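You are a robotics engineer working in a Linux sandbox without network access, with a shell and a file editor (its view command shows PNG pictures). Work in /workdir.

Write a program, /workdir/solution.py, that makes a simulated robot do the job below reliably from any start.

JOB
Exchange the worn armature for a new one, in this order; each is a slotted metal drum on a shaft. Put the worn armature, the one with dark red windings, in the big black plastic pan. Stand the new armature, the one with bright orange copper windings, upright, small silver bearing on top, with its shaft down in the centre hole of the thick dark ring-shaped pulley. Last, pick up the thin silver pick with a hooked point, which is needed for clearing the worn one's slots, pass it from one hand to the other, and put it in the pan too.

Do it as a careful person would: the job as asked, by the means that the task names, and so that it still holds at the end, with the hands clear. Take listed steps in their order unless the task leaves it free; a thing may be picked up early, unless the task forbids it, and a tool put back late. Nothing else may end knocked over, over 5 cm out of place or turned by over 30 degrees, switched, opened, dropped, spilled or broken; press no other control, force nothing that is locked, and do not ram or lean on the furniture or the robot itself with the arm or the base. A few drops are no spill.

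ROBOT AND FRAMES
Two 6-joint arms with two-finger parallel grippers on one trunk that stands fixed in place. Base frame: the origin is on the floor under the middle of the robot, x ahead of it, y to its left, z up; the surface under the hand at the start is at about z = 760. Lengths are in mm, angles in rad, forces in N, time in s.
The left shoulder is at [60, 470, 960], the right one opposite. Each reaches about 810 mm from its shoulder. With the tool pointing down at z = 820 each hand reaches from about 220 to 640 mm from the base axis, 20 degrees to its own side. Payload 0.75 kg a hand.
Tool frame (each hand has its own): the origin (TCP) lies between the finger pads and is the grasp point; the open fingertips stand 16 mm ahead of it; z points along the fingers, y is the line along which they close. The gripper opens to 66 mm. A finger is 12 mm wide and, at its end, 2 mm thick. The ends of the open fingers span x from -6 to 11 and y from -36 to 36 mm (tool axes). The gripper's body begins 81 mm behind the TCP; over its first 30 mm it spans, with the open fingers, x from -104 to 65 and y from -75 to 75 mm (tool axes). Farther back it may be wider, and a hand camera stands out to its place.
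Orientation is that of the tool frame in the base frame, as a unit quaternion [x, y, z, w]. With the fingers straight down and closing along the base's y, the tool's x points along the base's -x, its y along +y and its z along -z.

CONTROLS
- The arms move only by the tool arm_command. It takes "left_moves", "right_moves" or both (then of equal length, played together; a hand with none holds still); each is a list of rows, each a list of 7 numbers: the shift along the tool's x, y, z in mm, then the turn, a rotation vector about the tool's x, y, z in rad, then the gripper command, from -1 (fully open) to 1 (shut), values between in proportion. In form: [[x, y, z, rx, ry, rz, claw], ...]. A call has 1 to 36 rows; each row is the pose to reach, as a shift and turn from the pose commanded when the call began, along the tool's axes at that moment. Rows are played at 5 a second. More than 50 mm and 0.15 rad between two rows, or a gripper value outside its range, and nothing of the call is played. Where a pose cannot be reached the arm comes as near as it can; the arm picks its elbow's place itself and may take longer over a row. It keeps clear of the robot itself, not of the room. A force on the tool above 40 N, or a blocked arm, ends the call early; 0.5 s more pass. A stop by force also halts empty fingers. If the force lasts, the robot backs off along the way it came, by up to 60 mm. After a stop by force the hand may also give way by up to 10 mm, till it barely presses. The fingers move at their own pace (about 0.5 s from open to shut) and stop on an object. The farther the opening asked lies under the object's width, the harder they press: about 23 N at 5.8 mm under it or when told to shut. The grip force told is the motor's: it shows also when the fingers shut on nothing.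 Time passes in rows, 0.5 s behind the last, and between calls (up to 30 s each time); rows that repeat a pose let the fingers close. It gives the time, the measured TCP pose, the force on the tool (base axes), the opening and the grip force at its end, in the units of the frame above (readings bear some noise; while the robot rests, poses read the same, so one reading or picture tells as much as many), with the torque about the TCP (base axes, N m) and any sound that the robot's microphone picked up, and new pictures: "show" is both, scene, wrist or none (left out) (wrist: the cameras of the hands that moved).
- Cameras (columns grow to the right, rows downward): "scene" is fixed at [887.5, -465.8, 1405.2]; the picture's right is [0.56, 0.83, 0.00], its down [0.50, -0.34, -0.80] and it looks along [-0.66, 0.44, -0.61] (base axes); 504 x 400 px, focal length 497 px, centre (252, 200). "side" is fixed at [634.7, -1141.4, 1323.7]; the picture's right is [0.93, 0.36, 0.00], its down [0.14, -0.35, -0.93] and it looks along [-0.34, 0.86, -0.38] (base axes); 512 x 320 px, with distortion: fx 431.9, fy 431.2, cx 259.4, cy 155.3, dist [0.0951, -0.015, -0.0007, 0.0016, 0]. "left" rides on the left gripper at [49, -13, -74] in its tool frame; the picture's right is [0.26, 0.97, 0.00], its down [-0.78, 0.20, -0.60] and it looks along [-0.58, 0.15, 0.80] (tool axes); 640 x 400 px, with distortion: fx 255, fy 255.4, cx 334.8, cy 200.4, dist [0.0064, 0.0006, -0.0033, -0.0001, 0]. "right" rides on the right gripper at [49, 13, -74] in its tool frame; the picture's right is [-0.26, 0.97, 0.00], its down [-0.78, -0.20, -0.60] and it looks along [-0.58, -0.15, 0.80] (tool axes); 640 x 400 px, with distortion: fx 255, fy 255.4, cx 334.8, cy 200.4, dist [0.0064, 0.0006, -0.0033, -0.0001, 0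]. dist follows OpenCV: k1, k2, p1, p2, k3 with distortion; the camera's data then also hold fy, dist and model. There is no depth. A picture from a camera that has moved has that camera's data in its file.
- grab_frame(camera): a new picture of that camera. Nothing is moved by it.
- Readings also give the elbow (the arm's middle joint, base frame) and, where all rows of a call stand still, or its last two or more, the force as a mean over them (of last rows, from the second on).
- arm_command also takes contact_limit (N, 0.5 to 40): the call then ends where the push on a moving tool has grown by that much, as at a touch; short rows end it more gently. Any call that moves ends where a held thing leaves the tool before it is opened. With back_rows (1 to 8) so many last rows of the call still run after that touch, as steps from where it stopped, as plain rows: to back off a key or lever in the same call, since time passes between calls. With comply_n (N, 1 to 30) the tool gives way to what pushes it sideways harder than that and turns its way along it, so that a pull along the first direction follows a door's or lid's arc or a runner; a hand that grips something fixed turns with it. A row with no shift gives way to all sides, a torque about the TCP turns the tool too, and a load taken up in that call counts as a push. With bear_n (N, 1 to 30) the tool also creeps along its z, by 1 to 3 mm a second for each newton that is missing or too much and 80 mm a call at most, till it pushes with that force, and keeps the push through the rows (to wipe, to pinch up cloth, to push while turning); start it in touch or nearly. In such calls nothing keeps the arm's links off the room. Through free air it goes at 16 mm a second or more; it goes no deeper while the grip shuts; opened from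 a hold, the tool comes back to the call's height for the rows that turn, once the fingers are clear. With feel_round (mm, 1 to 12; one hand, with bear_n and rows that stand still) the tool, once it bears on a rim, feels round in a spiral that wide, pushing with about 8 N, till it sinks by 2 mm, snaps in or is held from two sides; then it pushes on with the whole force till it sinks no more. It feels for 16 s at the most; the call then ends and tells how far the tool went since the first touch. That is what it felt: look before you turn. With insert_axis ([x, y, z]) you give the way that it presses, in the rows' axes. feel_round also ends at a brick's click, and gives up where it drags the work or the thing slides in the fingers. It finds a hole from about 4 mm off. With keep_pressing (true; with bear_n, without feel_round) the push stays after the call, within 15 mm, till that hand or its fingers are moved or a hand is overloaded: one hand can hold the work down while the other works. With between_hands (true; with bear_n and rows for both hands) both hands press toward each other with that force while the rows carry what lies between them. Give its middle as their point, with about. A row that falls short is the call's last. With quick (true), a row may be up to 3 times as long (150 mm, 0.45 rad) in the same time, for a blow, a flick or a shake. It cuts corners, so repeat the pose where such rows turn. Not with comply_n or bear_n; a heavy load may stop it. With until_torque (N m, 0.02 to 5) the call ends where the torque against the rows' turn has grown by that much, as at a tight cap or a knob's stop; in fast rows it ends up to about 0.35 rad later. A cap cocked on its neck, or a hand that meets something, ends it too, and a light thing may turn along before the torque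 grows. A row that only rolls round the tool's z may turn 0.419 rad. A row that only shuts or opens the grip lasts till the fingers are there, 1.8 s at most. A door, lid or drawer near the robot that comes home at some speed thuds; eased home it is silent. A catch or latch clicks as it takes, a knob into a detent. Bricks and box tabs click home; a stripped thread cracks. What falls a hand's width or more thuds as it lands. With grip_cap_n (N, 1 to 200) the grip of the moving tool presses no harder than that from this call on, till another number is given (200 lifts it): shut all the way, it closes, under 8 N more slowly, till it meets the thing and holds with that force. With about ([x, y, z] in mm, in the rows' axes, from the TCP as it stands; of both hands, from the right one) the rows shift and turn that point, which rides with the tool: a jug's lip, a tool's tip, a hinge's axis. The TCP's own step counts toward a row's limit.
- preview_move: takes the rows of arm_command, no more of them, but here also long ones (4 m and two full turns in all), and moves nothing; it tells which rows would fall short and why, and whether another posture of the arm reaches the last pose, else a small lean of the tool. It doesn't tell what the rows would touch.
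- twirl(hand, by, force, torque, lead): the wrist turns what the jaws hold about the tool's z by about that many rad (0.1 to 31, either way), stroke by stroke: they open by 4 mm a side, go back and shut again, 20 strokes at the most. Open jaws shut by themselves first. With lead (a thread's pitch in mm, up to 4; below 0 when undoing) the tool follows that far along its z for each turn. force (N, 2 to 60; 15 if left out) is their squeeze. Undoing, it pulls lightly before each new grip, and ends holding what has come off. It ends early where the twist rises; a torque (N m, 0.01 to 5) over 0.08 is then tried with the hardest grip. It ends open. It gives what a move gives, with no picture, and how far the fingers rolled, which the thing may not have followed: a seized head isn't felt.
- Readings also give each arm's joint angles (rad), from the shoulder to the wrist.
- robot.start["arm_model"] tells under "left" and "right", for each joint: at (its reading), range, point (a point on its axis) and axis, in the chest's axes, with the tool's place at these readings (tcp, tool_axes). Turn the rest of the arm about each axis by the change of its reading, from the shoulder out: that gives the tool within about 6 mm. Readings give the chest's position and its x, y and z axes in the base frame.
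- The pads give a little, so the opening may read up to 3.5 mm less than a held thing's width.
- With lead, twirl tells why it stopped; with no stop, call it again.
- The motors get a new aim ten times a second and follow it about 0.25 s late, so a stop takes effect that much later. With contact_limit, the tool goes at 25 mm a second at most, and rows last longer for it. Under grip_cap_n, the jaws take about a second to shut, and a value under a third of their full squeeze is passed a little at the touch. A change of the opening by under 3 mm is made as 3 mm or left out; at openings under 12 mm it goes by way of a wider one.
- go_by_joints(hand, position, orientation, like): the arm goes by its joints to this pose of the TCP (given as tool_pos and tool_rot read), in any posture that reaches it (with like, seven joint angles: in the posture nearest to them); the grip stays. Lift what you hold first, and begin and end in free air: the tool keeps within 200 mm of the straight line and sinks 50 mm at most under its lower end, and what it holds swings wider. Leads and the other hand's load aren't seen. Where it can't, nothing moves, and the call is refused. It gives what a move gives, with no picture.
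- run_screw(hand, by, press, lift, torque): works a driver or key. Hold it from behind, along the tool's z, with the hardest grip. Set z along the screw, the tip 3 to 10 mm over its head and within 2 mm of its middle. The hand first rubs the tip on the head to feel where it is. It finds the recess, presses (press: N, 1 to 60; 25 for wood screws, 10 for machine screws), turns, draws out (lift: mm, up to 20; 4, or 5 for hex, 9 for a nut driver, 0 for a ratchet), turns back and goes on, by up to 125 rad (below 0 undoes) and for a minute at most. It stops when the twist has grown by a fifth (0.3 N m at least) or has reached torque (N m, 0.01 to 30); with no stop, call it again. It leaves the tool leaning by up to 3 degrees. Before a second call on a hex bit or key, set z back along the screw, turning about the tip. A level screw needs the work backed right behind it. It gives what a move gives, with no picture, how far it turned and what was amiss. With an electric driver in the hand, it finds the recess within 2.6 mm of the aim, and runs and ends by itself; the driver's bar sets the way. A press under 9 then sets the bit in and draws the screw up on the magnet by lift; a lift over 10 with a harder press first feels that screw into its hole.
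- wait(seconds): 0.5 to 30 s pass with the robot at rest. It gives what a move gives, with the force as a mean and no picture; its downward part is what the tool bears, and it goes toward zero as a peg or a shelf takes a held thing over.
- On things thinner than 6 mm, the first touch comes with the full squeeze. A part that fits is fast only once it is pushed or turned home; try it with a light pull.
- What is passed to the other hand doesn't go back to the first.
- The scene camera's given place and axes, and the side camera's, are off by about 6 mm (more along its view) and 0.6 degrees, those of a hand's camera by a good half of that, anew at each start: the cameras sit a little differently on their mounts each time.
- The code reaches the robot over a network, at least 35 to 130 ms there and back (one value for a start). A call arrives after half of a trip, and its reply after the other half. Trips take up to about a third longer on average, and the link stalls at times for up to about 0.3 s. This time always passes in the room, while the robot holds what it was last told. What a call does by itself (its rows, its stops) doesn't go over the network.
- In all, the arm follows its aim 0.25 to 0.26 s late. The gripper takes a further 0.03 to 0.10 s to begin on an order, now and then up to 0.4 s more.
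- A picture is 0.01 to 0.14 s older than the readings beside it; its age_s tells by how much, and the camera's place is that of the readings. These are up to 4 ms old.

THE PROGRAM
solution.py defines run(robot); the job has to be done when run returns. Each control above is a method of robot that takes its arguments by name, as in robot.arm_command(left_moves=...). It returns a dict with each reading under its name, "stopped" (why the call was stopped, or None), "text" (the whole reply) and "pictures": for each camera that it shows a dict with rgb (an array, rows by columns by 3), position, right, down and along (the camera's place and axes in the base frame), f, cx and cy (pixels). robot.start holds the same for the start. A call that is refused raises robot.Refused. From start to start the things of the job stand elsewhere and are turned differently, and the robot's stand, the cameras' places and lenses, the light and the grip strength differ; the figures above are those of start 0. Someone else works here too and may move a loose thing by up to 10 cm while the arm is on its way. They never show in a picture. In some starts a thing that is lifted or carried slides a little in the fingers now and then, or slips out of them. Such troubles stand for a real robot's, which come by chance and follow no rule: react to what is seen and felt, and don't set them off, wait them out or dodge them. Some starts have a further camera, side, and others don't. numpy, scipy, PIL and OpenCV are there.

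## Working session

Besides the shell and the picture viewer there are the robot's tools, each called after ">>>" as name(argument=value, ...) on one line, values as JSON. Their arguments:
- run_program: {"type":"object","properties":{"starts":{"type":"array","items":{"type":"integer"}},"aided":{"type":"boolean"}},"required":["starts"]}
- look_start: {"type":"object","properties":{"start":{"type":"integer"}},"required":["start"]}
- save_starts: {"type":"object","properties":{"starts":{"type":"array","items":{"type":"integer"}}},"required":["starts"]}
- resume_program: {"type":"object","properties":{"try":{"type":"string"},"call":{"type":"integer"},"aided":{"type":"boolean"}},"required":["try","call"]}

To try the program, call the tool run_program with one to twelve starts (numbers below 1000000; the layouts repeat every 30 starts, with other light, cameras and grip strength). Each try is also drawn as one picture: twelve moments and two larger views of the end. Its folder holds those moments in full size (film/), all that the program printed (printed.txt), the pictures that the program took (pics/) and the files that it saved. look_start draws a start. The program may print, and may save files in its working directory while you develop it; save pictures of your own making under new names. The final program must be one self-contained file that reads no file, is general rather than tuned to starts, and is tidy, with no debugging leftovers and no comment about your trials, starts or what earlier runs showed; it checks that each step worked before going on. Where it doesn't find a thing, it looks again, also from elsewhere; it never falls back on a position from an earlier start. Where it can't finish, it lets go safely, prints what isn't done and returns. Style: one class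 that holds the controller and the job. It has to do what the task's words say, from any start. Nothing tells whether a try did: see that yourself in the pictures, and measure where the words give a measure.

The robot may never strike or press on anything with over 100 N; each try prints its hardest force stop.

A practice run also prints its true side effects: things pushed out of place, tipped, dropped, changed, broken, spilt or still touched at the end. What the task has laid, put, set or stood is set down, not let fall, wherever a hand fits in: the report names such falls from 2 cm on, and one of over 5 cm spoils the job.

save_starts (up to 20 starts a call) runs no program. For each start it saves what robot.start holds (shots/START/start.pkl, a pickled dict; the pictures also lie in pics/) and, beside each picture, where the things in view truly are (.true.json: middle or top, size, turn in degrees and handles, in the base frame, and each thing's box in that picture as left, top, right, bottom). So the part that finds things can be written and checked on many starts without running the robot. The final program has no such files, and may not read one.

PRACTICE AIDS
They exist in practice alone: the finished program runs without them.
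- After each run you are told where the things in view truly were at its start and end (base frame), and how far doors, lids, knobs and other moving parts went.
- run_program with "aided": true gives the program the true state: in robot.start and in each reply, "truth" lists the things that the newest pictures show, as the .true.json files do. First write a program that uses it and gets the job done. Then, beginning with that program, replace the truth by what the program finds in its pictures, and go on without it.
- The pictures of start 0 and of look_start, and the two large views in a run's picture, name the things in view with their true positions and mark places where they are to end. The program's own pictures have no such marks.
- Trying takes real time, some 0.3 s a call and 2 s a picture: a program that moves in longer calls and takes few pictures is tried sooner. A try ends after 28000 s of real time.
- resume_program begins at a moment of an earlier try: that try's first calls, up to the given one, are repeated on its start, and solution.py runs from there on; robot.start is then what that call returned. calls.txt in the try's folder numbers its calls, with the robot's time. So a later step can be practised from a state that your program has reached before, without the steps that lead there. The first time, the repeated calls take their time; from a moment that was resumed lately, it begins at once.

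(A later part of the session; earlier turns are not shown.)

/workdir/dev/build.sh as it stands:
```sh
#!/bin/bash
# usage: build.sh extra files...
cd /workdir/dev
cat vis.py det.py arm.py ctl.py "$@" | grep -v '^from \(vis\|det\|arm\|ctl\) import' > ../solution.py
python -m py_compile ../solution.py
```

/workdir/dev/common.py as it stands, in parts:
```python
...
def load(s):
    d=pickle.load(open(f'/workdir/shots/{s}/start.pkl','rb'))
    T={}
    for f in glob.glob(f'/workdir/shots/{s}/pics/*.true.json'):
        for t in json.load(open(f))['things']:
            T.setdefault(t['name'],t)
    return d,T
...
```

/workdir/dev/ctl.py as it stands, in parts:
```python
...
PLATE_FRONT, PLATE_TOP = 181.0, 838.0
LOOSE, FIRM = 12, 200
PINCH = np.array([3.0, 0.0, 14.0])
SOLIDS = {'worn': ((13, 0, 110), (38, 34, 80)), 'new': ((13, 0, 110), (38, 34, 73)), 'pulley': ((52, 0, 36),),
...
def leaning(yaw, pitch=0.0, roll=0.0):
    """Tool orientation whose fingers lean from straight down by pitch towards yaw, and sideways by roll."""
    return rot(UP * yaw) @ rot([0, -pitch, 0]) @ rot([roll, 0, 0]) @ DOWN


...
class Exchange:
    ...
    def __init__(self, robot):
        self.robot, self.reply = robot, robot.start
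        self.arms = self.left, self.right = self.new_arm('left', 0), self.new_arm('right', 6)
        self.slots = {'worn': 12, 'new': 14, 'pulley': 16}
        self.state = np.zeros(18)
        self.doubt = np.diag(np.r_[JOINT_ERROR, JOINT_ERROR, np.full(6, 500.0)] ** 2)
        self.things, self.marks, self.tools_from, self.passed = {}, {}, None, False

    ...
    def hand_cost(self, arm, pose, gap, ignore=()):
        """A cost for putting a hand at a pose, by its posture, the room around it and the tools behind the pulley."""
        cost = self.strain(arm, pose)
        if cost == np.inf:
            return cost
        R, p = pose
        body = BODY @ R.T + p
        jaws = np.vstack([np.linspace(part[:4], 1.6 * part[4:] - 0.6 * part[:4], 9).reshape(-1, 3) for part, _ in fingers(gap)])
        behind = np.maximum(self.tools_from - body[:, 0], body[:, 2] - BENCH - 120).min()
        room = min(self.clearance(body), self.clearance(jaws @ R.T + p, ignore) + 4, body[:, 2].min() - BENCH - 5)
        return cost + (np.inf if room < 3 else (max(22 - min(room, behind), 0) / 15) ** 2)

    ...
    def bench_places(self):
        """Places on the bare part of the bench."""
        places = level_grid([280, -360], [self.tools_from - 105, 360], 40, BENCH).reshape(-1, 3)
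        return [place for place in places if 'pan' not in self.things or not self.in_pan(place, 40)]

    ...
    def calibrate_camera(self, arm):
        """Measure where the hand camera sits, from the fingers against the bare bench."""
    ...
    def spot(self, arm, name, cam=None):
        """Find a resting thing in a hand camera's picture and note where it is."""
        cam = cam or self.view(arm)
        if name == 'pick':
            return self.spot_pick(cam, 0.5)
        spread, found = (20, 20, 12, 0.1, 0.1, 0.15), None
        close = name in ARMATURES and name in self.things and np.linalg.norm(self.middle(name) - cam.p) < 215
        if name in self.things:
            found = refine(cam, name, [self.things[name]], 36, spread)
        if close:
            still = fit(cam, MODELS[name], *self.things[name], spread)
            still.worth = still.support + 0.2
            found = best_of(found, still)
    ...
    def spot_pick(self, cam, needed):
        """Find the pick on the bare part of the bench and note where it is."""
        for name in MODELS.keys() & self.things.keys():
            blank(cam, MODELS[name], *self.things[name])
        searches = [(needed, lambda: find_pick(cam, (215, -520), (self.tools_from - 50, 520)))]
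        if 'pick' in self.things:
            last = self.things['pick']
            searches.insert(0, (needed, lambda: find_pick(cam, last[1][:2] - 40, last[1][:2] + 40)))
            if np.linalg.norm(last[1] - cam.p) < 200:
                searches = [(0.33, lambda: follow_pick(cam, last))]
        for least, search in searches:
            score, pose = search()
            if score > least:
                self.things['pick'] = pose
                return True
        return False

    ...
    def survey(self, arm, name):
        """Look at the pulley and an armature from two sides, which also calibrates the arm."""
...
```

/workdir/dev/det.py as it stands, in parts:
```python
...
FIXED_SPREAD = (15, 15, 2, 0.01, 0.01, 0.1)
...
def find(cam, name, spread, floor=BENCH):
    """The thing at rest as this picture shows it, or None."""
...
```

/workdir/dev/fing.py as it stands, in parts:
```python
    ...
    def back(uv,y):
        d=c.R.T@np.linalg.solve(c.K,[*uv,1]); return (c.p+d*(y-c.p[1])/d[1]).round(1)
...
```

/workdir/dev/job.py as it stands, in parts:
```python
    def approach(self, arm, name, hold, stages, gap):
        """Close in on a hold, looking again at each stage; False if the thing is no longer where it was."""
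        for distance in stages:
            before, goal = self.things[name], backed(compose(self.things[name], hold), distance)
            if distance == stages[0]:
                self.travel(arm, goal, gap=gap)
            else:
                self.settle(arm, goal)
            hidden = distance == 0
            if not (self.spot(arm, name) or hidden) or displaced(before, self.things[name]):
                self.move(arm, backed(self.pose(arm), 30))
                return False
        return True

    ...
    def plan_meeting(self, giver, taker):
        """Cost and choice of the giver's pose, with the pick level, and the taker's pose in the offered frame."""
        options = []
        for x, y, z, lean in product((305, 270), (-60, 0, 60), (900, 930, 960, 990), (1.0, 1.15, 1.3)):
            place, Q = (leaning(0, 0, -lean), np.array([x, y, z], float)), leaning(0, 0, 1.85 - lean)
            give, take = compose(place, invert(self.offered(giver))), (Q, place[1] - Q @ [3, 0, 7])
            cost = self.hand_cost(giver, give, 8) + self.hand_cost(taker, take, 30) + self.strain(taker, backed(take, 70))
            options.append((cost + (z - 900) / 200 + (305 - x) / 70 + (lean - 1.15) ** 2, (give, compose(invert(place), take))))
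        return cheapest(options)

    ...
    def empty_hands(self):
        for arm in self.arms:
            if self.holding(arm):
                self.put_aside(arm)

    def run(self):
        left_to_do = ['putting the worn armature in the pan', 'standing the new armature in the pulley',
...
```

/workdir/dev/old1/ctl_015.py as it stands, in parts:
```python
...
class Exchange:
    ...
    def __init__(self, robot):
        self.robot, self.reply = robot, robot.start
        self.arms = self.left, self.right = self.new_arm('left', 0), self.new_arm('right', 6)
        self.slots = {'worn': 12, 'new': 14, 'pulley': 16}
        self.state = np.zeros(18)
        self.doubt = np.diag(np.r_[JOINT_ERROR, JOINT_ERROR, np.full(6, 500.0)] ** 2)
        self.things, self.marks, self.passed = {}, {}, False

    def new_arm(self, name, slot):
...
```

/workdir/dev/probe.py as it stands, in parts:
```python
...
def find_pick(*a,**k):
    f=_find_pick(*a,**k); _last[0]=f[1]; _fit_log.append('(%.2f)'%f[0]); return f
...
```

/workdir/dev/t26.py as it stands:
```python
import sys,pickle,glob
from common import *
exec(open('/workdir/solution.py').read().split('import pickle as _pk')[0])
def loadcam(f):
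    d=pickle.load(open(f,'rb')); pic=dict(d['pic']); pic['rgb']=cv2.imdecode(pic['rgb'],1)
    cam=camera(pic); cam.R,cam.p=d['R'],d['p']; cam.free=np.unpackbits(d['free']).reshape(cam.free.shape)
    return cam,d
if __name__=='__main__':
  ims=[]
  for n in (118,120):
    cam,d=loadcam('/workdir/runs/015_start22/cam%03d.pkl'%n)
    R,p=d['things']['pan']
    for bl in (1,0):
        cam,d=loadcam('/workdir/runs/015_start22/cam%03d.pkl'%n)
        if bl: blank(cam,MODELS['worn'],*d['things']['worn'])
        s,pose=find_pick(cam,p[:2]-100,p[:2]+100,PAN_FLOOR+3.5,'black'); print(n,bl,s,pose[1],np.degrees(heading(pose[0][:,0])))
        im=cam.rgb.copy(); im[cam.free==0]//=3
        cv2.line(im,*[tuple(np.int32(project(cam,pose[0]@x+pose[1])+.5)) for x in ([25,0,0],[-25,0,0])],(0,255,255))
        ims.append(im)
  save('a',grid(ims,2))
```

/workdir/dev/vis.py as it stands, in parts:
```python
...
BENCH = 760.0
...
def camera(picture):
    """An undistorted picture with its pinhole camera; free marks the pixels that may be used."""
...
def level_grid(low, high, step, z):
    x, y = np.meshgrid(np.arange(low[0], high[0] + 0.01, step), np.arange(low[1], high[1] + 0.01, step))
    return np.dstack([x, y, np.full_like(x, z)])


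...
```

View /workdir/view/a.png

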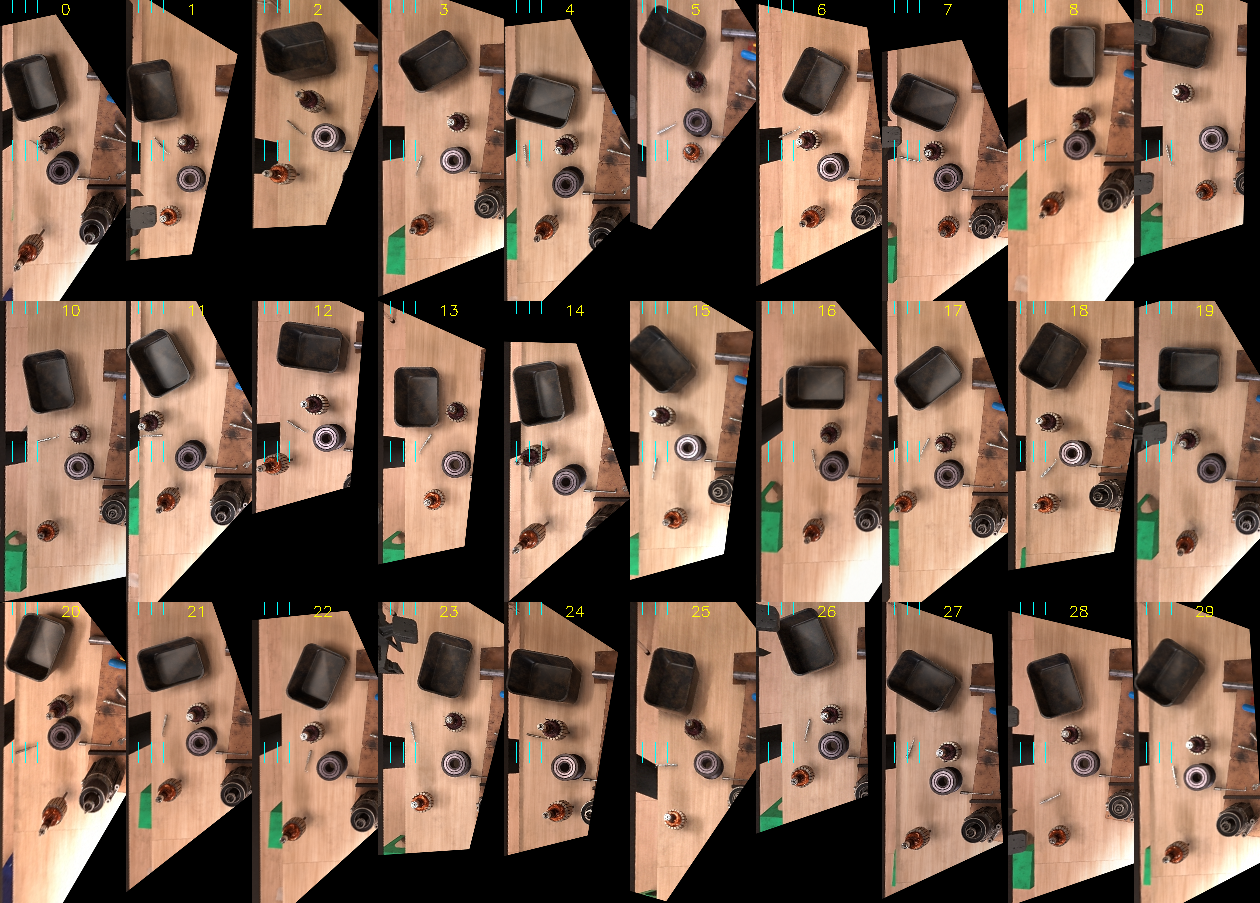

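```bash
cd /workdir/dev; python - <<'E'
def sub(f,a,b):
    s=open(f).read(); assert s.count(a)==1,(f,a,s.count(a)); open(f,'w').write(s.replace(a,b))
sub('ctl.py',"self.things, self.marks, self.tools_from, self.passed = {}, {}, None, False","self.things, self.marks, self.passed = {}, {}, False\n        self.front = self.back = None")
sub('ctl.py',"np.maximum(self.tools_from - body[:, 0]","np.maximum(self.back - body[:, 0]")
sub('ctl.py',"level_grid([280, -360], [self.tools_from - 105, 360], 40, BENCH)","level_grid([self.front + 70, -360], [self.back - 95, 360], 40, BENCH)")
sub('ctl.py','''        searches = [(needed, lambda: find_pick(cam, (215, -520), (self.tools_from - 50, 520)))]
        if 'pick' in self.things:
            last = self.things['pick']
            searches.insert(0, (needed, lambda: find_pick(cam, last[1][:2] - 40, last[1][:2] + 40)))
''','''        low, high = (self.front + 10, -560), (self.back - 40, 560)
        searches = [(needed, lambda: find_pick(cam, low, high))]
        if 'pick' in self.things:
            last = self.things['pick']
            searches.insert(0, (needed, lambda: find_pick(cam, *np.clip(last[1][:2] + [[-40], [40]], low, high))))
''')
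sub('ctl.py',"return self.spot_pick(cam, 0.5)","return self.spot_pick(cam, 0.46)")
sub('ctl.py',"LOOSE, FIRM = 12, 200","LOOSE, FIRM = 12, 200\nBARE_STRIP = np.array([-205.0, 85.0])  # From the pulley to the bench's front edge and to the tools at its back.")
sub('job.py',"            hidden = distance == 0\n","            hidden = distance == stages[-1]\n")
sub('job.py','''        for x, y, z, lean in product((305, 270), (-60, 0, 60), (900, 930, 960, 990), (1.0, 1.15, 1.3)):
            place, Q = (leaning(0, 0, -lean), np.array([x, y, z], float)), leaning(0, 0, 1.85 - lean)''','''        for inset, y, z, lean in product((125, 90, 55), (-60, 0, 60), (900, 930, 960, 990), (1.0, 1.15, 1.3)):
            place, Q = (leaning(0, 0, -lean), np.array([self.front + inset, y, z])), leaning(0, 0, 1.85 - lean)''')
sub('job.py',"(305 - x) / 70","(125 - inset) / 90")
sub('job.py','''            for arm in self.arms:
                self.calibrate_camera(arm)
            self.survey(self.right, 'worn')
            self.tools_from = self.things['pulley'][1][0] + 85
''','''            for arm in self.arms:
                self.calibrate_camera(arm)
            self.survey(self.right, 'worn')
            self.front, self.back = self.marks.get('pulley', self.things['pulley'])[1][0] + BARE_STRIP
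''')
E
grep -n tools_from *.py | grep -v '^t[0-9]'; ./build.sh job.py probe.py; cat > t40.py <<'E'
from t26 import *
E=[]
for s in range(30):
    d,T=load(s); cam=camera(d['pictures']['scene']); f=find(cam,'pulley',FIXED_SPREAD)
    E.append(f.p[0]-T['pulley']['centre'][0] if f and f.worth>.68 else np.nan)
print(np.round(E))
E
python t40.py
```

```text
x_topple.py:13:    s.survey(s.right,'worn'); s.tools_from=s.things['pulley'][1][0]+85; s.overview('pick')
[ -6.  -3.   2.  -1.  -4.   6.  -1.   1. -23.   5.   3.  -1.   4.  -1.
   7. -16.  -1.   5.  11.  -4.   1.  -7.  10.   0.   4.   2.  -1.  -1.
  -4.   4.]
```

>>> run_program(starts=[48,50,51,53,56,32,35,38,39,30,61,33], aided=true)

```text
start 48: the program ran to its end; ended at 240 s after 131 calls; force stops 0; side effects: none; picture: runs/022_start48/film.png
truly, at the start (base frame, mm): armature middle [355.0, -118.0, 815.0], turned -46.0 degrees; drain pan middle [351.0, -369.0, 789.0], turned -59.0 degrees; new armature middle [344.0, 191.0, 815.0], turned -70.0 degrees; pulley bore top [420.0, 0.0, 763.0], turned -90.0 degrees; hook pick middle [302.0, 59.0, 764.0], turned 134.0 degrees; new armature bearing middle [344.0, 191.0, 859.0], turned to -0.0 degrees (shut 0.0, open 360.0); armature bearing middle [355.0, -118.0, 859.0], turned to -0.0 degrees (shut 0.0, open 360.0); scorched slot wedge middle [340.0, -87.0, 829.0], turned -46.0 degrees; scorched slot wedge middle [321.0, -112.0, 829.0], turned -46.0 degrees; slot wedge middle [331.0, -93.0, 814.0], turned -46.0 degrees; pulley middle [420.0, 0.0, 778.0], turned -90.0 degrees; pulley bearing middle [420.0, 0.0, 781.0], turned to -0.0 degrees (shut 0.0, open 360.0); screwdriver middle [670.0, -251.0, 778.0], turned 17.0 degrees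; compressor shaft middle [576.0, 154.0, 878.0], turned to -0.0 degrees (shut 0.0, open 360.0); wire scrap middle [545.0, -66.0, 766.0], turned -82.0 degrees; socket wrench middle [534.0, 50.0, 768.0], turned 4.0 degrees
truly, at the end (base frame, mm): armature middle [337.0, -354.0, 801.0], turned -7.0 degrees; drain pan middle [353.0, -371.0, 789.0], turned -59.0 degrees; new armature middle [420.0, 0.0, 818.0], turned -106.0 degrees; pulley bore top [420.0, 0.0, 763.0], turned -90.0 degrees; hook pick middle [388.0, -415.0, 772.0], turned -150.0 degrees; slot wedge middle [331.0, -375.0, 828.0], turned -7.0 degrees; slot wedge middle [342.0, -376.0, 828.0], turned -7.0 degrees; slot wedge middle [321.0, -373.0, 825.0], turned -7.0 degrees; slot wedge middle [312.0, -369.0, 820.0], turned -7.0 degrees; scorched slot wedge middle [306.0, -351.0, 822.0], turned -7.0 degrees; armature bearing middle [338.0, -319.0, 827.0], turned to 0.0 degrees (shut 0.0, open 360.0); scorched slot wedge middle [307.0, -333.0, 797.0], turned -7.0 degrees; compressor shaft middle [576.0, 154.0, 878.0], turned to -0.0 degrees (shut 0.0, open 360.0); screwdriver middle [670.0, -251.0, 778.0], turned 17.0 degrees; compressor middle [580.0, 161.0, 820.0], turned -90.0 degrees
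truly, parts that move: new armature bearing turns from 0 (shut) to 360 (open) degrees: -0 at the start, -0 to -0 on the way, 0 at the end; armature bearing turns from 0 (shut) to 360 (open) degrees: -0 at the start, -0 to -0 on the way, 0 at the end; pulley bearing turns from 0 (shut) to 360 (open) degrees: -0 at the start, -0 to -0 on the way, -0 at the end; compressor shaft turns from 0 (shut) to 360 (open) degrees: -0 at the start, -0 to -0 on the way, -0 at the end; long nose pliers handle turns from 0 (shut) to 32 (open) degrees: 0 at the start, 0 to 0 on the way, 0 at the end; puller tip slides from -50 (shut) to 20 (open) mm: -0 at the start, -0 to -0 on the way, -0 at the end
Done.

start 50: the program ran to its end; ended at 227 s after 126 calls; force stops 0; side effects: none; picture: runs/022_start50/film.png
truly, at the start (base frame, mm): armature middle [437.0, -227.0, 815.0], turned -2.0 degrees; drain pan middle [342.0, -442.0, 789.0], turned 111.0 degrees; new armature middle [415.0, 152.0, 815.0], turned -37.0 degrees; pulley bore top [420.0, -100.0, 763.0], turned -90.0 degrees; hook pick middle [262.0, -28.0, 764.0], turned 162.0 degrees; armature bearing middle [437.0, -227.0, 859.0], turned to -0.0 degrees (shut 0.0, open 360.0); new armature bearing middle [415.0, 152.0, 859.0], turned to -0.0 degrees (shut 0.0, open 360.0); scorched slot wedge middle [408.0, -246.0, 829.0], turned -2.0 degrees; scorched slot wedge middle [404.0, -215.0, 829.0], turned -2.0 degrees; slot wedge middle [410.0, -206.0, 814.0], turned -2.0 degrees; pulley middle [420.0, -100.0, 778.0], turned -90.0 degrees; slot wedge middle [418.0, -199.0, 814.0], turned -2.0 degrees; pulley bearing middle [420.0, -100.0, 781.0], turned to -0.0 degrees (shut 0.0, open 360.0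); compressor shaft middle [576.0, 54.0, 878.0], turned to -0.0 degrees (shut 0.0, open 360.0); socket wrench middle [534.0, -50.0, 768.0], turned 4.0 degrees; compressor middle [580.0, 61.0, 820.0], turned -90.0 degrees
truly, at the end (base frame, mm): armature middle [326.0, -428.0, 801.0], turned 35.0 degrees; drain pan middle [342.0, -443.0, 789.0], turned 111.0 degrees; new armature middle [422.0, -100.0, 818.0], turned -121.0 degrees; pulley bore top [420.0, -100.0, 763.0], turned -90.0 degrees; hook pick middle [360.0, -503.0, 772.0], turned -164.0 degrees; scorched slot wedge middle [329.0, -439.0, 836.0], turned 35.0 degrees; scorched slot wedge middle [302.0, -425.0, 829.0], turned 35.0 degrees; slot wedge middle [316.0, -448.0, 828.0], turned 35.0 degrees; slot wedge middle [306.0, -443.0, 825.0], turned 35.0 degrees; armature bearing middle [335.0, -394.0, 827.0], turned to -0.0 degrees (shut 0.0, open 360.0); new armature bearing middle [422.0, -100.0, 862.0], turned to -0.1 degrees (shut 0.0, open 360.0); screwdriver middle [670.0, -351.0, 778.0], turned 17.0 degrees; pulley middle [420.0, -100.0, 778.0], turned -90.0 degrees; pulley bearing middle [420.0, -100.0, 781.0], turned to -0.0 degrees (shut 0.0, open 360.0); wire scrap middle [545.0, -166.0, 766.0], turned -82.0 degrees; extension bar middle [614.0, -206.0, 770.0], turned -164.0 degrees
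truly, parts that move: armature bearing turns from 0 (shut) to 360 (open) degrees: -0 at the start, -0 to -0 on the way, -0 at the end; new armature bearing turns from 0 (shut) to 360 (open) degrees: -0 at the start, -0.1 to -0 on the way, -0.1 at the end; pulley bearing turns from 0 (shut) to 360 (open) degrees: -0 at the start, -0 to -0 on the way, -0 at the end; compressor shaft turns from 0 (shut) to 360 (open) degrees: -0 at the start, -0 to -0 on the way, -0 at the end; long nose pliers handle turns from 0 (shut) to 32 (open) degrees: 0 at the start, 0 to 0 on the way, 0 at the end; puller tip slides from -50 (shut) to 20 (open) mm: -0 at the start, -0 to -0 on the way, -0 at the end
Done.

start 51: the program ran to its end; ended at 261 s after 129 calls; force stops 0; side effects: none; picture: runs/022_start51/film.png
truly, at the start (base frame, mm): armature middle [481.0, -170.0, 815.0], turned -82.0 degrees; drain pan middle [380.0, -351.0, 789.0], turned -16.0 degrees; new armature middle [373.0, 116.0, 815.0], turned 61.0 degrees; pulley bore top [470.0, -50.0, 763.0], turned -90.0 degrees; hook pick middle [315.0, -105.0, 764.0], turned -77.0 degrees; armature bearing middle [481.0, -170.0, 859.0], turned to -0.0 degrees (shut 0.0, open 360.0); new armature bearing middle [373.0, 116.0, 859.0], turned to -0.0 degrees (shut 0.0, open 360.0); slot wedge middle [450.0, -185.0, 814.0], turned -82.0 degrees; scorched slot wedge middle [457.0, -145.0, 829.0], turned -82.0 degrees; scorched slot wedge middle [487.0, -136.0, 829.0], turned -82.0 degrees; pulley middle [470.0, -50.0, 778.0], turned -90.0 degrees; pulley bearing middle [470.0, -50.0, 781.0], turned to -0.0 degrees (shut 0.0, open 360.0); screwdriver middle [720.0, -301.0, 778.0], turned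 17.0 degrees; extension bar middle [664.0, -156.0, 770.0], turned -164.0 degrees; compressor shaft middle [626.0, 104.0, 878.0], turned to -0.0 degrees (shut 0.0, open 360.0); deep socket middle [692.0, -195.0, 773.0], turned -129.0 degrees
truly, at the end (base frame, mm): armature middle [387.0, -366.0, 801.0], turned -89.0 degrees; drain pan middle [380.0, -351.0, 789.0], turned -16.0 degrees; new armature middle [470.0, -51.0, 818.0], turned 85.0 degrees; hook pick middle [323.0, -346.0, 771.0], turned -121.0 degrees; slot wedge middle [368.0, -377.0, 828.0], turned -89.0 degrees; slot wedge middle [365.0, -367.0, 828.0], turned -89.0 degrees; slot wedge middle [364.0, -357.0, 825.0], turned -89.0 degrees; slot wedge middle [367.0, -340.0, 813.0], turned -89.0 degrees; armature bearing middle [421.0, -354.0, 827.0], turned to -0.0 degrees (shut 0.0, open 360.0); scorched slot wedge middle [384.0, -331.0, 813.0], turned -89.0 degrees; slot wedge middle [378.0, -333.0, 796.0], turned -89.0 degrees; scorched slot wedge middle [404.0, -334.0, 790.0], turned -89.0 degrees; new armature bearing middle [470.0, -51.0, 862.0], turned to -0.0 degrees (shut 0.0, open 360.0); screwdriver middle [720.0, -301.0, 778.0], turned 17.0 degrees
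truly, parts that move: armature bearing turns from 0 (shut) to 360 (open) degrees: -0 at the start, -0 to -0 on the way, -0 at the end; new armature bearing turns from 0 (shut) to 360 (open) degrees: -0 at the start, -0 to -0 on the way, -0 at the end; pulley bearing turns from 0 (shut) to 360 (open) degrees: -0 at the start, -0 to -0 on the way, 0 at the end; compressor shaft turns from 0 (shut) to 360 (open) degrees: -0 at the start, -0 to -0 on the way, -0 at the end; long nose pliers handle turns from 0 (shut) to 32 (open) degrees: 0 at the start, 0 to 0 on the way, 0 at the end
Done.

start 53: the program ran to its end; ended at 245 s after 131 calls; force stops 0; side effects: none; picture: runs/022_start53/film.png
truly, at the start (base frame, mm): armature middle [483.0, -107.0, 815.0], turned -8.0 degrees; drain pan middle [445.0, -319.0, 789.0], turned -74.0 degrees; new armature middle [359.0, 193.0, 815.0], turned -82.0 degrees; pulley bore top [470.0, 50.0, 763.0], turned -90.0 degrees; hook pick middle [295.0, -71.0, 764.0], turned -101.0 degrees; new armature bearing middle [359.0, 193.0, 859.0], turned to 0.0 degrees (shut 0.0, open 360.0); pulley middle [470.0, 50.0, 778.0], turned -90.0 degrees; pulley bearing middle [470.0, 50.0, 781.0], turned to -0.0 degrees (shut 0.0, open 360.0); armature bearing middle [483.0, -107.0, 859.0], turned to -0.0 degrees (shut 0.0, open 360.0); compressor shaft middle [626.0, 204.0, 878.0], turned to -0.0 degrees (shut 0.0, open 360.0); socket wrench middle [584.0, 100.0, 768.0], turned 4.0 degrees; compressor middle [630.0, 211.0, 820.0], turned -90.0 degrees; cold chisel middle [679.0, 134.0, 770.0], turned 1.0 degrees; extension bar middle [664.0, -56.0, 770.0], turned -164.0 degrees; 8 mm spanner middle [711.0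, 74.0, 767.0], turned 147.0 degrees
truly, at the end (base frame, mm): armature middle [427.0, -290.0, 801.0], turned 10.0 degrees; drain pan middle [445.0, -319.0, 789.0], turned -74.0 degrees; new armature middle [468.0, 52.0, 818.0], turned -116.0 degrees; hook pick middle [457.0, -355.0, 772.0], turned 179.0 degrees; scorched slot wedge middle [394.0, -278.0, 814.0], turned 10.0 degrees; slot wedge middle [398.0, -278.0, 788.0], turned 10.0 degrees; armature bearing middle [432.0, -255.0, 827.0], turned to 2.0 degrees (shut 0.0, open 360.0); compressor shaft middle [626.0, 204.0, 878.0], turned to -0.0 degrees (shut 0.0, open 360.0); compressor middle [630.0, 211.0, 820.0], turned -90.0 degrees; new armature bearing middle [468.0, 52.0, 862.0], turned to 0.2 degrees (shut 0.0, open 360.0)
truly, parts that move: new armature bearing turns from 0 (shut) to 360 (open) degrees: 0 at the start, 0 to 1 on the way, 0.2 at the end; pulley bearing turns from 0 (shut) to 360 (open) degrees: -0 at the start, -0 to -0 on the way, -0 at the end; armature bearing turns from 0 (shut) to 360 (open) degrees: -0 at the start, -0 to 2 on the way, 2 at the end; compressor shaft turns from 0 (shut) to 360 (open) degrees: -0 at the start, -0 to -0 on the way, -0 at the end; long nose pliers handle turns from 0 (shut) to 32 (open) degrees: 0 at the start, 0 to 0 on the way, 0 at the end; puller tip slides from -50 (shut) to 20 (open) mm: -0 at the start, -0 to -0 on the way, -0 at the end
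Done.

start 56: the program ran to its end; ended at 273 s after 142 calls; force stops 0; side effects: none; picture: runs/022_start56/film.png
truly, at the start (base frame, mm): armature middle [482.0, -172.0, 815.0], turned 161.0 degrees; drain pan middle [385.0, -441.0, 789.0], turned -111.0 degrees; new armature middle [373.0, 55.0, 815.0], turned -4.0 degrees; pulley bore top [470.0, -50.0, 763.0], turned -90.0 degrees; hook pick middle [362.0, -105.0, 764.0], turned -75.0 degrees; new armature bearing middle [373.0, 55.0, 859.0], turned to -0.0 degrees (shut 0.0, open 360.0); armature bearing middle [482.0, -172.0, 859.0], turned to -0.0 degrees (shut 0.0, open 360.0); slot wedge middle [471.0, -205.0, 814.0], turned 161.0 degrees; slot wedge middle [461.0, -199.0, 814.0], turned 161.0 degrees; slot wedge middle [454.0, -192.0, 814.0], turned 161.0 degrees; scorched slot wedge middle [509.0, -193.0, 829.0], turned 161.0 degrees; pulley middle [470.0, -50.0, 778.0], turned -90.0 degrees; scorched slot wedge middle [515.0, -162.0, 829.0], turned 161.0 degrees; pulley bearing middle [470.0, -50.0, 781.0], turned to -0.0 degrees (shut 0.0, open 360.0); screwdriver middle [720.0, -301.0, 778.0], turned 17.0 degrees; socket wrench middle [584.0, 0.0, 768.0], turned 4.0 degrees
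truly, at the end (base frame, mm): armature middle [393.0, -411.0, 801.0], turned 156.0 degrees; drain pan middle [386.0, -439.0, 789.0], turned -111.0 degrees; new armature middle [465.0, -42.0, 818.0], turned 29.0 degrees; pulley bore top [470.0, -50.0, 763.0], turned -90.0 degrees; hook pick middle [366.0, -477.0, 772.0], turned 151.0 degrees; slot wedge middle [375.0, -423.0, 828.0], turned 156.0 degrees; slot wedge middle [383.0, -430.0, 828.0], turned 156.0 degrees; slot wedge middle [368.0, -415.0, 825.0], turned 156.0 degrees; slot wedge middle [364.0, -407.0, 820.0], turned 156.0 degrees; armature bearing middle [416.0, -384.0, 827.0], turned to -0.0 degrees (shut 0.0, open 360.0); scorched slot wedge middle [428.0, -422.0, 805.0], turned 156.0 degrees; slot wedge middle [375.0, -384.0, 788.0], turned 156.0 degrees; scorched slot wedge middle [424.0, -399.0, 784.0], turned 156.0 degrees; screwdriver middle [720.0, -301.0, 778.0], turned 17.0 degrees
truly, parts that move: new armature bearing turns from 0 (shut) to 360 (open) degrees: -0 at the start, -0 to 0.5 on the way, 0.5 at the end; armature bearing turns from 0 (shut) to 360 (open) degrees: -0 at the start, -0 to -0 on the way, -0 at the end; pulley bearing turns from 0 (shut) to 360 (open) degrees: -0 at the start, -0 to -0 on the way, 0 at the end; compressor shaft turns from 0 (shut) to 360 (open) degrees: -0 at the start, -0 to -0 on the way, -0 at the end; long nose pliers handle turns from 0 (shut) to 32 (open) degrees: 0 at the start, 0 to 0 on the way, 0 at the end
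Done.

start 32: the program ran to its end; ended at 258 s after 132 calls; force stops 0; side effects: none; picture: runs/022_start32/film.png
truly, at the start (base frame, mm): armature middle [438.0, -172.0, 815.0], turned 28.0 degrees; drain pan middle [374.0, -364.0, 789.0], turned -12.0 degrees; new armature middle [337.0, 91.0, 815.0], turned 83.0 degrees; pulley bore top [470.0, -50.0, 763.0], turned -90.0 degrees; hook pick middle [331.0, -94.0, 764.0], turned -139.0 degrees; new armature bearing middle [337.0, 91.0, 859.0], turned to 0.0 degrees (shut 0.0, open 360.0); pulley middle [470.0, -50.0, 778.0], turned -90.0 degrees; armature bearing middle [438.0, -172.0, 859.0], turned to -0.0 degrees (shut 0.0, open 360.0); pulley bearing middle [470.0, -50.0, 781.0], turned to -0.0 degrees (shut 0.0, open 360.0); slot wedge middle [422.0, -142.0, 814.0], turned 28.0 degrees; slot wedge middle [432.0, -138.0, 814.0], turned 28.0 degrees; slot wedge middle [413.0, -148.0, 814.0], turned 28.0 degrees; slot wedge middle [407.0, -157.0, 814.0], turned 28.0 degrees; scorched slot wedge middle [404.0, -178.0, 829.0], turned 28.0 degrees; scorched slot wedge middle [423.0, -203.0, 829.0], turned 28.0 degrees; slot wedge middle [414.0, -197.0, 814.0], turned 28.0 degrees
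truly, at the end (base frame, mm): armature middle [396.0, -369.0, 801.0], turned -17.0 degrees; drain pan middle [379.0, -364.0, 789.0], turned -11.0 degrees; new armature middle [470.0, -50.0, 818.0], turned 137.0 degrees; pulley bore top [470.0, -50.0, 763.0], turned -90.0 degrees; hook pick middle [319.0, -361.0, 772.0], turned -92.0 degrees; scorched slot wedge middle [385.0, -387.0, 832.0], turned -17.0 degrees; scorched slot wedge middle [391.0, -356.0, 836.0], turned -17.0 degrees; slot wedge middle [385.0, -345.0, 823.0], turned -17.0 degrees; armature bearing middle [430.0, -379.0, 828.0], turned to 0.4 degrees (shut 0.0, open 360.0); slot wedge middle [392.0, -339.0, 816.0], turned -17.0 degrees; slot wedge middle [398.0, -336.0, 809.0], turned -17.0 degrees
truly, parts that move: new armature bearing turns from 0 (shut) to 360 (open) degrees: 0 at the start, 0 to 0 on the way, 0 at the end; armature bearing turns from 0 (shut) to 360 (open) degrees: -0 at the start, -0 to 0.4 on the way, 0.4 at the end; pulley bearing turns from 0 (shut) to 360 (open) degrees: -0 at the start, -0 to -0 on the way, 0 at the end; long nose pliers handle turns from 0 (shut) to 32 (open) degrees: 0 at the start, 0 to 0 on the way, 0 at the end; compressor shaft turns from 0 (shut) to 360 (open) degrees: -0 at the start, -0 to -0 on the way, -0 at the end
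Done.

start 35: the program ran to its end; ended at 283 s after 149 calls; force stops 4, the hardest at 40 N; side effects: none; picture: runs/022_start35/film.png
truly, at the start (base frame, mm): armature middle [428.0, -242.0, 815.0], turned -179.0 degrees; drain pan middle [339.0, -415.0, 789.0], turned -153.0 degrees; new armature middle [414.0, 25.0, 815.0], turned -8.0 degrees; pulley bore top [420.0, -100.0, 763.0], turned -90.0 degrees; hook pick middle [291.0, -86.0, 764.0], turned 153.0 degrees; new armature bearing middle [414.0, 25.0, 859.0], turned to 0.0 degrees (shut 0.0, open 360.0); armature bearing middle [428.0, -242.0, 859.0], turned to -0.0 degrees (shut 0.0, open 360.0); slot wedge middle [429.0, -277.0, 814.0], turned -179.0 degrees; slot wedge middle [418.0, -275.0, 814.0], turned -179.0 degrees; scorched slot wedge middle [461.0, -252.0, 829.0], turned -179.0 degrees; slot wedge middle [408.0, -270.0, 814.0], turned -179.0 degrees; scorched slot wedge middle [455.0, -221.0, 829.0], turned -179.0 degrees; pulley middle [420.0, -100.0, 778.0], turned -90.0 degrees; pulley bearing middle [420.0, -100.0, 781.0], turned to -0.0 degrees (shut 0.0, open 360.0); slot wedge middle [395.0, -232.0, 814.0], turned -179.0 degrees; slot wedge middle [400.0, -222.0, 814.0], turned -179.0 degrees
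truly, at the end (base frame, mm): armature middle [371.0, -395.0, 800.0], turned 18.0 degrees; drain pan middle [345.0, -414.0, 789.0], turned -153.0 degrees; new armature middle [419.0, -97.0, 818.0], turned -83.0 degrees; pulley bore top [420.0, -100.0, 763.0], turned -90.0 degrees; hook pick middle [292.0, -446.0, 772.0], turned 104.0 degrees; slot wedge middle [353.0, -401.0, 829.0], turned 18.0 degrees; slot wedge middle [352.0, -390.0, 829.0], turned 18.0 degrees; scorched slot wedge middle [343.0, -412.0, 818.0], turned 18.0 degrees; scorched slot wedge middle [342.0, -381.0, 818.0], turned 18.0 degrees; armature bearing middle [334.0, -397.0, 775.0], turned to -3.9 degrees (shut 0.0, open 360.0); new armature bearing middle [419.0, -97.0, 862.0], turned to -0.3 degrees (shut 0.0, open 360.0); screwdriver middle [670.0, -351.0, 778.0], turned 17.0 degrees; pulley middle [420.0, -100.0, 778.0], turned -90.0 degrees; pulley bearing middle [420.0, -100.0, 781.0], turned to 0.0 degrees (shut 0.0, open 360.0); long nose pliers handle middle [682.0, -378.0, 770.0], turned to 0.0 degrees (shut 0.0, open 32.0); long nose pliers middle [695.0, -391.0, 770.0], turned 14.0 degrees
truly, parts that move: new armature bearing turns from 0 (shut) to 360 (open) degrees: 0 at the start, -0.3 to 0 on the way, -0.3 at the end; armature bearing turns from 0 (shut) to 360 (open) degrees: -0 at the start, -13.9 to -0 on the way, -3.9 at the end; pulley bearing turns from 0 (shut) to 360 (open) degrees: -0 at the start, -0 to -0 on the way, 0 at the end; long nose pliers handle turns from 0 (shut) to 32 (open) degrees: 0 at the start, 0 to 0 on the way, 0 at the end; compressor shaft turns from 0 (shut) to 360 (open) degrees: -0 at the start, -0 to -0 on the way, -0 at the end; puller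 tip slides from -50 (shut) to 20 (open) mm: -0 at the start, -0 to -0 on the way, -0 at the end
Done.

start 38: the program ran to its end; ended at 242 s after 128 calls; force stops 0; side effects: none; picture: runs/022_start38/film.png
truly, at the start (base frame, mm): armature middle [510.0, -165.0, 815.0], turned 4.0 degrees; drain pan middle [469.0, -396.0, 789.0], turned 91.0 degrees; new armature middle [393.0, 147.0, 815.0], turned 131.0 degrees; pulley bore top [470.0, -50.0, 763.0], turned -90.0 degrees; hook pick middle [327.0, -40.0, 764.0], turned -19.0 degrees; new armature bearing middle [393.0, 147.0, 859.0], turned to -0.0 degrees (shut 0.0, open 360.0); armature bearing middle [510.0, -165.0, 859.0], turned to -0.0 degrees (shut 0.0, open 360.0); scorched slot wedge middle [484.0, -187.0, 829.0], turned 4.0 degrees; scorched slot wedge middle [476.0, -157.0, 829.0], turned 4.0 degrees; pulley middle [470.0, -50.0, 778.0], turned -90.0 degrees; pulley bearing middle [470.0, -50.0, 781.0], turned to -0.0 degrees (shut 0.0, open 360.0); slot wedge middle [481.0, -147.0, 814.0], turned 4.0 degrees; compressor shaft middle [626.0, 104.0, 878.0], turned to -0.0 degrees (shut 0.0, open 360.0); socket wrench middle [584.0, 0.0, 768.0], turned 4.0 degrees; compressor middle [630.0, 111.0, 820.0], turned -90.0 degrees; cold chisel middle [679.0, 33.0, 770.0], turned 1.0 degrees
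truly, at the end (base frame, mm): armature middle [438.0, -361.0, 801.0], turned 10.0 degrees; drain pan middle [469.0, -396.0, 789.0], turned 91.0 degrees; new armature middle [470.0, -48.0, 818.0], turned 70.0 degrees; hook pick middle [444.0, -427.0, 768.0], turned -61.0 degrees; scorched slot wedge middle [412.0, -366.0, 827.0], turned 10.0 degrees; scorched slot wedge middle [403.0, -349.0, 802.0], turned 10.0 degrees; armature bearing middle [433.0, -325.0, 828.0], turned to -0.1 degrees (shut 0.0, open 360.0); screwdriver middle [720.0, -301.0, 778.0], turned 17.0 degrees; new armature bearing middle [470.0, -48.0, 862.0], turned to 0.1 degrees (shut 0.0, open 360.0)
truly, parts that move: new armature bearing turns from 0 (shut) to 360 (open) degrees: -0 at the start, -0 to 0.1 on the way, 0.1 at the end; armature bearing turns from 0 (shut) to 360 (open) degrees: -0 at the start, -0.1 to -0 on the way, -0.1 at the end; pulley bearing turns from 0 (shut) to 360 (open) degrees: -0 at the start, -0 to -0 on the way, -0 at the end; compressor shaft turns from 0 (shut) to 360 (open) degrees: -0 at the start, -0 to -0 on the way, -0 at the end; long nose pliers handle turns from 0 (shut) to 32 (open) degrees: 0 at the start, 0 to 0 on the way, 0 at the end; puller tip slides from -50 (shut) to 20 (open) mm: -0 at the start, -0 to -0 on the way, -0 at the end
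Done.

start 39: the program ran to its end; ended at 243 s after 137 calls; force stops 1, the hardest at 45 N; side effects: none; picture: runs/022_start39/film.png
truly, at the start (base frame, mm): armature middle [371.0, -228.0, 815.0], turned 169.0 degrees; drain pan middle [350.0, -419.0, 789.0], turned 12.0 degrees; new armature middle [459.0, 141.0, 815.0], turned 134.0 degrees; pulley bore top [470.0, -50.0, 763.0], turned -90.0 degrees; hook pick middle [287.0, 19.0, 764.0], turned -103.0 degrees; armature bearing middle [371.0, -228.0, 859.0], turned to -0.0 degrees (shut 0.0, open 360.0); new armature bearing middle [459.0, 141.0, 859.0], turned to -0.0 degrees (shut 0.0, open 360.0); scorched slot wedge middle [401.0, -245.0, 829.0], turned 169.0 degrees; scorched slot wedge middle [402.0, -213.0, 829.0], turned 169.0 degrees; slot wedge middle [347.0, -203.0, 814.0], turned 169.0 degrees; slot wedge middle [356.0, -197.0, 814.0], turned 169.0 degrees; slot wedge middle [367.0, -194.0, 814.0], turned 169.0 degrees; pulley middle [470.0, -50.0, 778.0], turned -90.0 degrees; pulley bearing middle [470.0, -50.0, 781.0], turned to -0.0 degrees (shut 0.0, open 360.0); compressor shaft middle [626.0, 104.0, 878.0], turned to -0.0 degrees (shut 0.0, open 360.0); socket wrench middle [584.0, 0.0, 768.0], turned 4.0 degrees
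truly, at the end (base frame, mm): armature middle [366.0, -412.0, 801.0], turned 142.0 degrees; drain pan middle [356.0, -417.0, 789.0], turned 13.0 degrees; new armature middle [468.0, -48.0, 818.0], turned 77.0 degrees; hook pick middle [290.0, -420.0, 768.0], turned -76.0 degrees; slot wedge middle [346.0, -419.0, 828.0], turned 142.0 degrees; slot wedge middle [352.0, -428.0, 828.0], turned 142.0 degrees; slot wedge middle [342.0, -410.0, 825.0], turned 142.0 degrees; armature bearing middle [395.0, -391.0, 827.0], turned to 2.3 degrees (shut 0.0, open 360.0); scorched slot wedge middle [398.0, -431.0, 805.0], turned 142.0 degrees; scorched slot wedge middle [399.0, -408.0, 784.0], turned 142.0 degrees
truly, parts that move: armature bearing turns from 0 (shut) to 360 (open) degrees: -0 at the start, -0 to 2.3 on the way, 2.3 at the end; new armature bearing turns from 0 (shut) to 360 (open) degrees: -0 at the start, -0 to -0 on the way, 0 at the end; pulley bearing turns from 0 (shut) to 360 (open) degrees: -0 at the start, -0 to -0 on the way, -0 at the end; compressor shaft turns from 0 (shut) to 360 (open) degrees: -0 at the start, -0 to -0 on the way, -0 at the end; long nose pliers handle turns from 0 (shut) to 32 (open) degrees: 0 at the start, 0 to 0 on the way, 0 at the end
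Done.

start 30: the program ran to its end; ended at 225 s after 118 calls; force stops 0; side effects: none; picture: runs/022_start30/film.png
truly, at the start (base frame, mm): armature middle [409.0, -88.0, 815.0], turned 0.0 degrees; drain pan middle [332.0, -273.0, 789.0], turned 74.0 degrees; new armature middle [329.0, 314.0, 815.0], turned -54.0 degrees; pulley bore top [420.0, 50.0, 763.0], turned -90.0 degrees; hook pick middle [310.0, -19.0, 764.0], turned 41.0 degrees; armature bearing middle [409.0, -88.0, 859.0], turned to -0.0 degrees (shut 0.0, open 360.0); scorched slot wedge middle [381.0, -108.0, 829.0], turned 0.0 degrees; scorched slot wedge middle [376.0, -77.0, 829.0], turned 0.0 degrees; slot wedge middle [381.0, -68.0, 814.0], turned 0.0 degrees; slot wedge middle [389.0, -60.0, 814.0], turned 0.0 degrees; slot wedge middle [398.0, -55.0, 814.0], turned 0.0 degrees; new armature bearing middle [329.0, 314.0, 859.0], turned to -0.0 degrees (shut 0.0, open 360.0); pulley middle [420.0, 50.0, 778.0], turned -90.0 degrees; pulley bearing middle [420.0, 50.0, 781.0], turned to -0.0 degrees (shut 0.0, open 360.0); compressor shaft middle [576.0, 204.0, 878.0], turned to -0.0 degrees (shut 0.0, open 360.0); socket wrench middle [534.0, 100.0, 768.0], turned 4.0 degrees
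truly, at the end (base frame, mm): armature middle [334.0, -249.0, 801.0], turned 8.0 degrees; drain pan middle [332.0, -273.0, 789.0], turned 74.0 degrees; new armature middle [419.0, 51.0, 818.0], turned -74.0 degrees; hook pick middle [322.0, -329.0, 772.0], turned 165.0 degrees; slot wedge middle [336.0, -271.0, 828.0], turned 8.0 degrees; slot wedge middle [325.0, -269.0, 828.0], turned 8.0 degrees; slot wedge middle [346.0, -271.0, 825.0], turned 8.0 degrees; scorched slot wedge middle [317.0, -254.0, 834.0], turned 8.0 degrees; armature bearing middle [339.0, -214.0, 827.0], turned to 8.5 degrees (shut 0.0, open 360.0); compressor shaft middle [576.0, 204.0, 878.0], turned to -0.0 degrees (shut 0.0, open 360.0); compressor middle [580.0, 211.0, 820.0], turned -90.0 degrees; new armature bearing middle [419.0, 51.0, 862.0], turned to 0.0 degrees (shut 0.0, open 360.0); screwdriver middle [670.0, -201.0, 778.0], turned 17.0 degrees
truly, parts that move: armature bearing turns from 0 (shut) to 360 (open) degrees: -0 at the start, -0.3 to 8.5 on the way, 8.5 at the end; new armature bearing turns from 0 (shut) to 360 (open) degrees: -0 at the start, -0 to -0 on the way, 0 at the end; pulley bearing turns from 0 (shut) to 360 (open) degrees: -0 at the start, -0 to -0 on the way, -0 at the end; compressor shaft turns from 0 (shut) to 360 (open) degrees: -0 at the start, -0 to -0 on the way, -0 at the end; puller tip slides from -50 (shut) to 20 (open) mm: -0 at the start, -0 to -0 on the way, -0 at the end; long nose pliers handle turns from 0 (shut) to 32 (open) degrees: 0 at the start, 0 to 0 on the way, 0 at the end
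Done.

start 61: the program ran to its end; ended at 276 s after 143 calls; force stops 0; side effects: none; picture: runs/022_start61/film.png
truly, at the start (base frame, mm): armature middle [423.0, -33.0, 815.0], turned 0.0 degrees; drain pan middle [287.0, -233.0, 789.0], turned -100.0 degrees; new armature middle [357.0, 238.0, 815.0], turned -99.0 degrees; pulley bore top [420.0, 100.0, 763.0], turned -90.0 degrees; hook pick middle [295.0, -32.0, 764.0], turned -128.0 degrees; armature bearing middle [423.0, -33.0, 859.0], turned to -0.0 degrees (shut 0.0, open 360.0); scorched slot wedge middle [390.0, -22.0, 829.0], turned 0.0 degrees; new armature bearing middle [357.0, 238.0, 859.0], turned to -0.0 degrees (shut 0.0, open 360.0); pulley middle [420.0, 100.0, 778.0], turned -90.0 degrees; pulley bearing middle [420.0, 100.0, 781.0], turned to -0.0 degrees (shut 0.0, open 360.0); compressor shaft middle [576.0, 254.0, 878.0], turned to -0.0 degrees (shut 0.0, open 360.0); socket wrench middle [534.0, 150.0, 768.0], turned 4.0 degrees; screwdriver middle [670.0, -151.0, 778.0], turned 17.0 degrees; extension bar middle [614.0, -6.0, 770.0], turned -164.0 degrees; deep socket middle [642.0, -44.0, 773.0], turned -129.0 degrees; compressor middle [580.0, 261.0, 820.0], turned -90.0 degrees
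truly, at the end (base frame, mm): armature middle [288.0, -205.0, 802.0], turned -71.0 degrees; drain pan middle [287.0, -235.0, 789.0], turned -100.0 degrees; new armature middle [418.0, 102.0, 818.0], turned -106.0 degrees; hook pick middle [277.0, -294.0, 768.0], turned 3.0 degrees; armature bearing middle [288.0, -245.0, 783.0], turned to 78.2 degrees (shut 0.0, open 360.0); compressor shaft middle [576.0, 254.0, 878.0], turned to -0.0 degrees (shut 0.0, open 360.0); compressor middle [580.0, 261.0, 820.0], turned -90.0 degrees; new armature bearing middle [418.0, 102.0, 862.0], turned to 0.0 degrees (shut 0.0, open 360.0); pulley middle [420.0, 100.0, 778.0], turned -90.0 degrees; pulley bearing middle [420.0, 100.0, 781.0], turned to -0.0 degrees (shut 0.0, open 360.0); socket wrench middle [534.0, 150.0, 768.0], turned 4.0 degrees
truly, parts that move: armature bearing turns from 0 (shut) to 360 (open) degrees: -0 at the start, -0 to 78.2 on the way, 78.2 at the end; new armature bearing turns from 0 (shut) to 360 (open) degrees: -0 at the start, -0 to -0 on the way, 0 at the end; pulley bearing turns from 0 (shut) to 360 (open) degrees: -0 at the start, -0 to -0 on the way, -0 at the end; compressor shaft turns from 0 (shut) to 360 (open) degrees: -0 at the start, -0 to -0 on the way, -0 at the end; puller tip slides from -50 (shut) to 20 (open) mm: -0 at the start, -0 to -0 on the way, -0 at the end; long nose pliers handle turns from 0 (shut) to 32 (open) degrees: 0 at the start, 0 to 0 on the way, 0 at the end
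Done.

start 33: the program ran to its end; ended at 219 s after 118 calls; force stops 0; side effects: none; picture: runs/022_start33/film.png
truly, at the start (base frame, mm): armature middle [503.0, -97.0, 815.0], turned 54.0 degrees; drain pan middle [408.0, -324.0, 789.0], turned 149.0 degrees; new armature middle [366.0, 290.0, 815.0], turned -51.0 degrees; pulley bore top [470.0, 50.0, 763.0], turned -90.0 degrees; hook pick middle [318.0, 79.0, 764.0], turned -71.0 degrees; new armature bearing middle [366.0, 290.0, 859.0], turned to -0.0 degrees (shut 0.0, open 360.0); scorched slot wedge middle [475.0, -117.0, 829.0], turned 54.0 degrees; armature bearing middle [503.0, -97.0, 859.0], turned to -0.0 degrees (shut 0.0, open 360.0); scorched slot wedge middle [503.0, -132.0, 829.0], turned 54.0 degrees; pulley middle [470.0, 50.0, 778.0], turned -90.0 degrees; pulley bearing middle [470.0, 50.0, 781.0], turned to -0.0 degrees (shut 0.0, open 360.0); compressor shaft middle [626.0, 204.0, 878.0], turned to -0.0 degrees (shut 0.0, open 360.0); socket wrench middle [584.0, 100.0, 768.0], turned 4.0 degrees; compressor middle [630.0, 211.0, 820.0], turned -90.0 degrees; cold chisel middle [679.0, 133.0, 770.0], turned 1.0 degrees; extension bar middle [664.0, -56.0, 770.0], turned -164.0 degrees
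truly, at the end (base frame, mm): armature middle [423.0, -341.0, 801.0], turned 40.0 degrees; drain pan middle [408.0, -324.0, 789.0], turned 149.0 degrees; new armature middle [470.0, 51.0, 818.0], turned -96.0 degrees; pulley bore top [470.0, 50.0, 763.0], turned -90.0 degrees; hook pick middle [349.0, -299.0, 768.0], turned 59.0 degrees; scorched slot wedge middle [425.0, -372.0, 822.0], turned 40.0 degrees; armature bearing middle [459.0, -341.0, 827.0], turned to 0.8 degrees (shut 0.0, open 360.0); slot wedge middle [420.0, -307.0, 805.0], turned 40.0 degrees; slot wedge middle [426.0, -307.0, 796.0], turned 40.0 degrees; compressor shaft middle [626.0, 204.0, 878.0], turned to -0.0 degrees (shut 0.0, open 360.0); compressor middle [630.0, 211.0, 820.0], turned -90.0 degrees; new armature bearing middle [470.0, 51.0, 862.0], turned to 0.0 degrees (shut 0.0, open 360.0)
truly, parts that move: new armature bearing turns from 0 (shut) to 360 (open) degrees: -0 at the start, -0 to -0 on the way, 0 at the end; armature bearing turns from 0 (shut) to 360 (open) degrees: -0 at the start, -0 to 0.8 on the way, 0.8 at the end; pulley bearing turns from 0 (shut) to 360 (open) degrees: -0 at the start, -0 to -0 on the way, -0 at the end; compressor shaft turns from 0 (shut) to 360 (open) degrees: -0 at the start, -0 to -0 on the way, -0 at the end; long nose pliers handle turns from 0 (shut) to 32 (open) degrees: 0 at the start, 0 to 0 on the way, 0 at the end
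Done.
```

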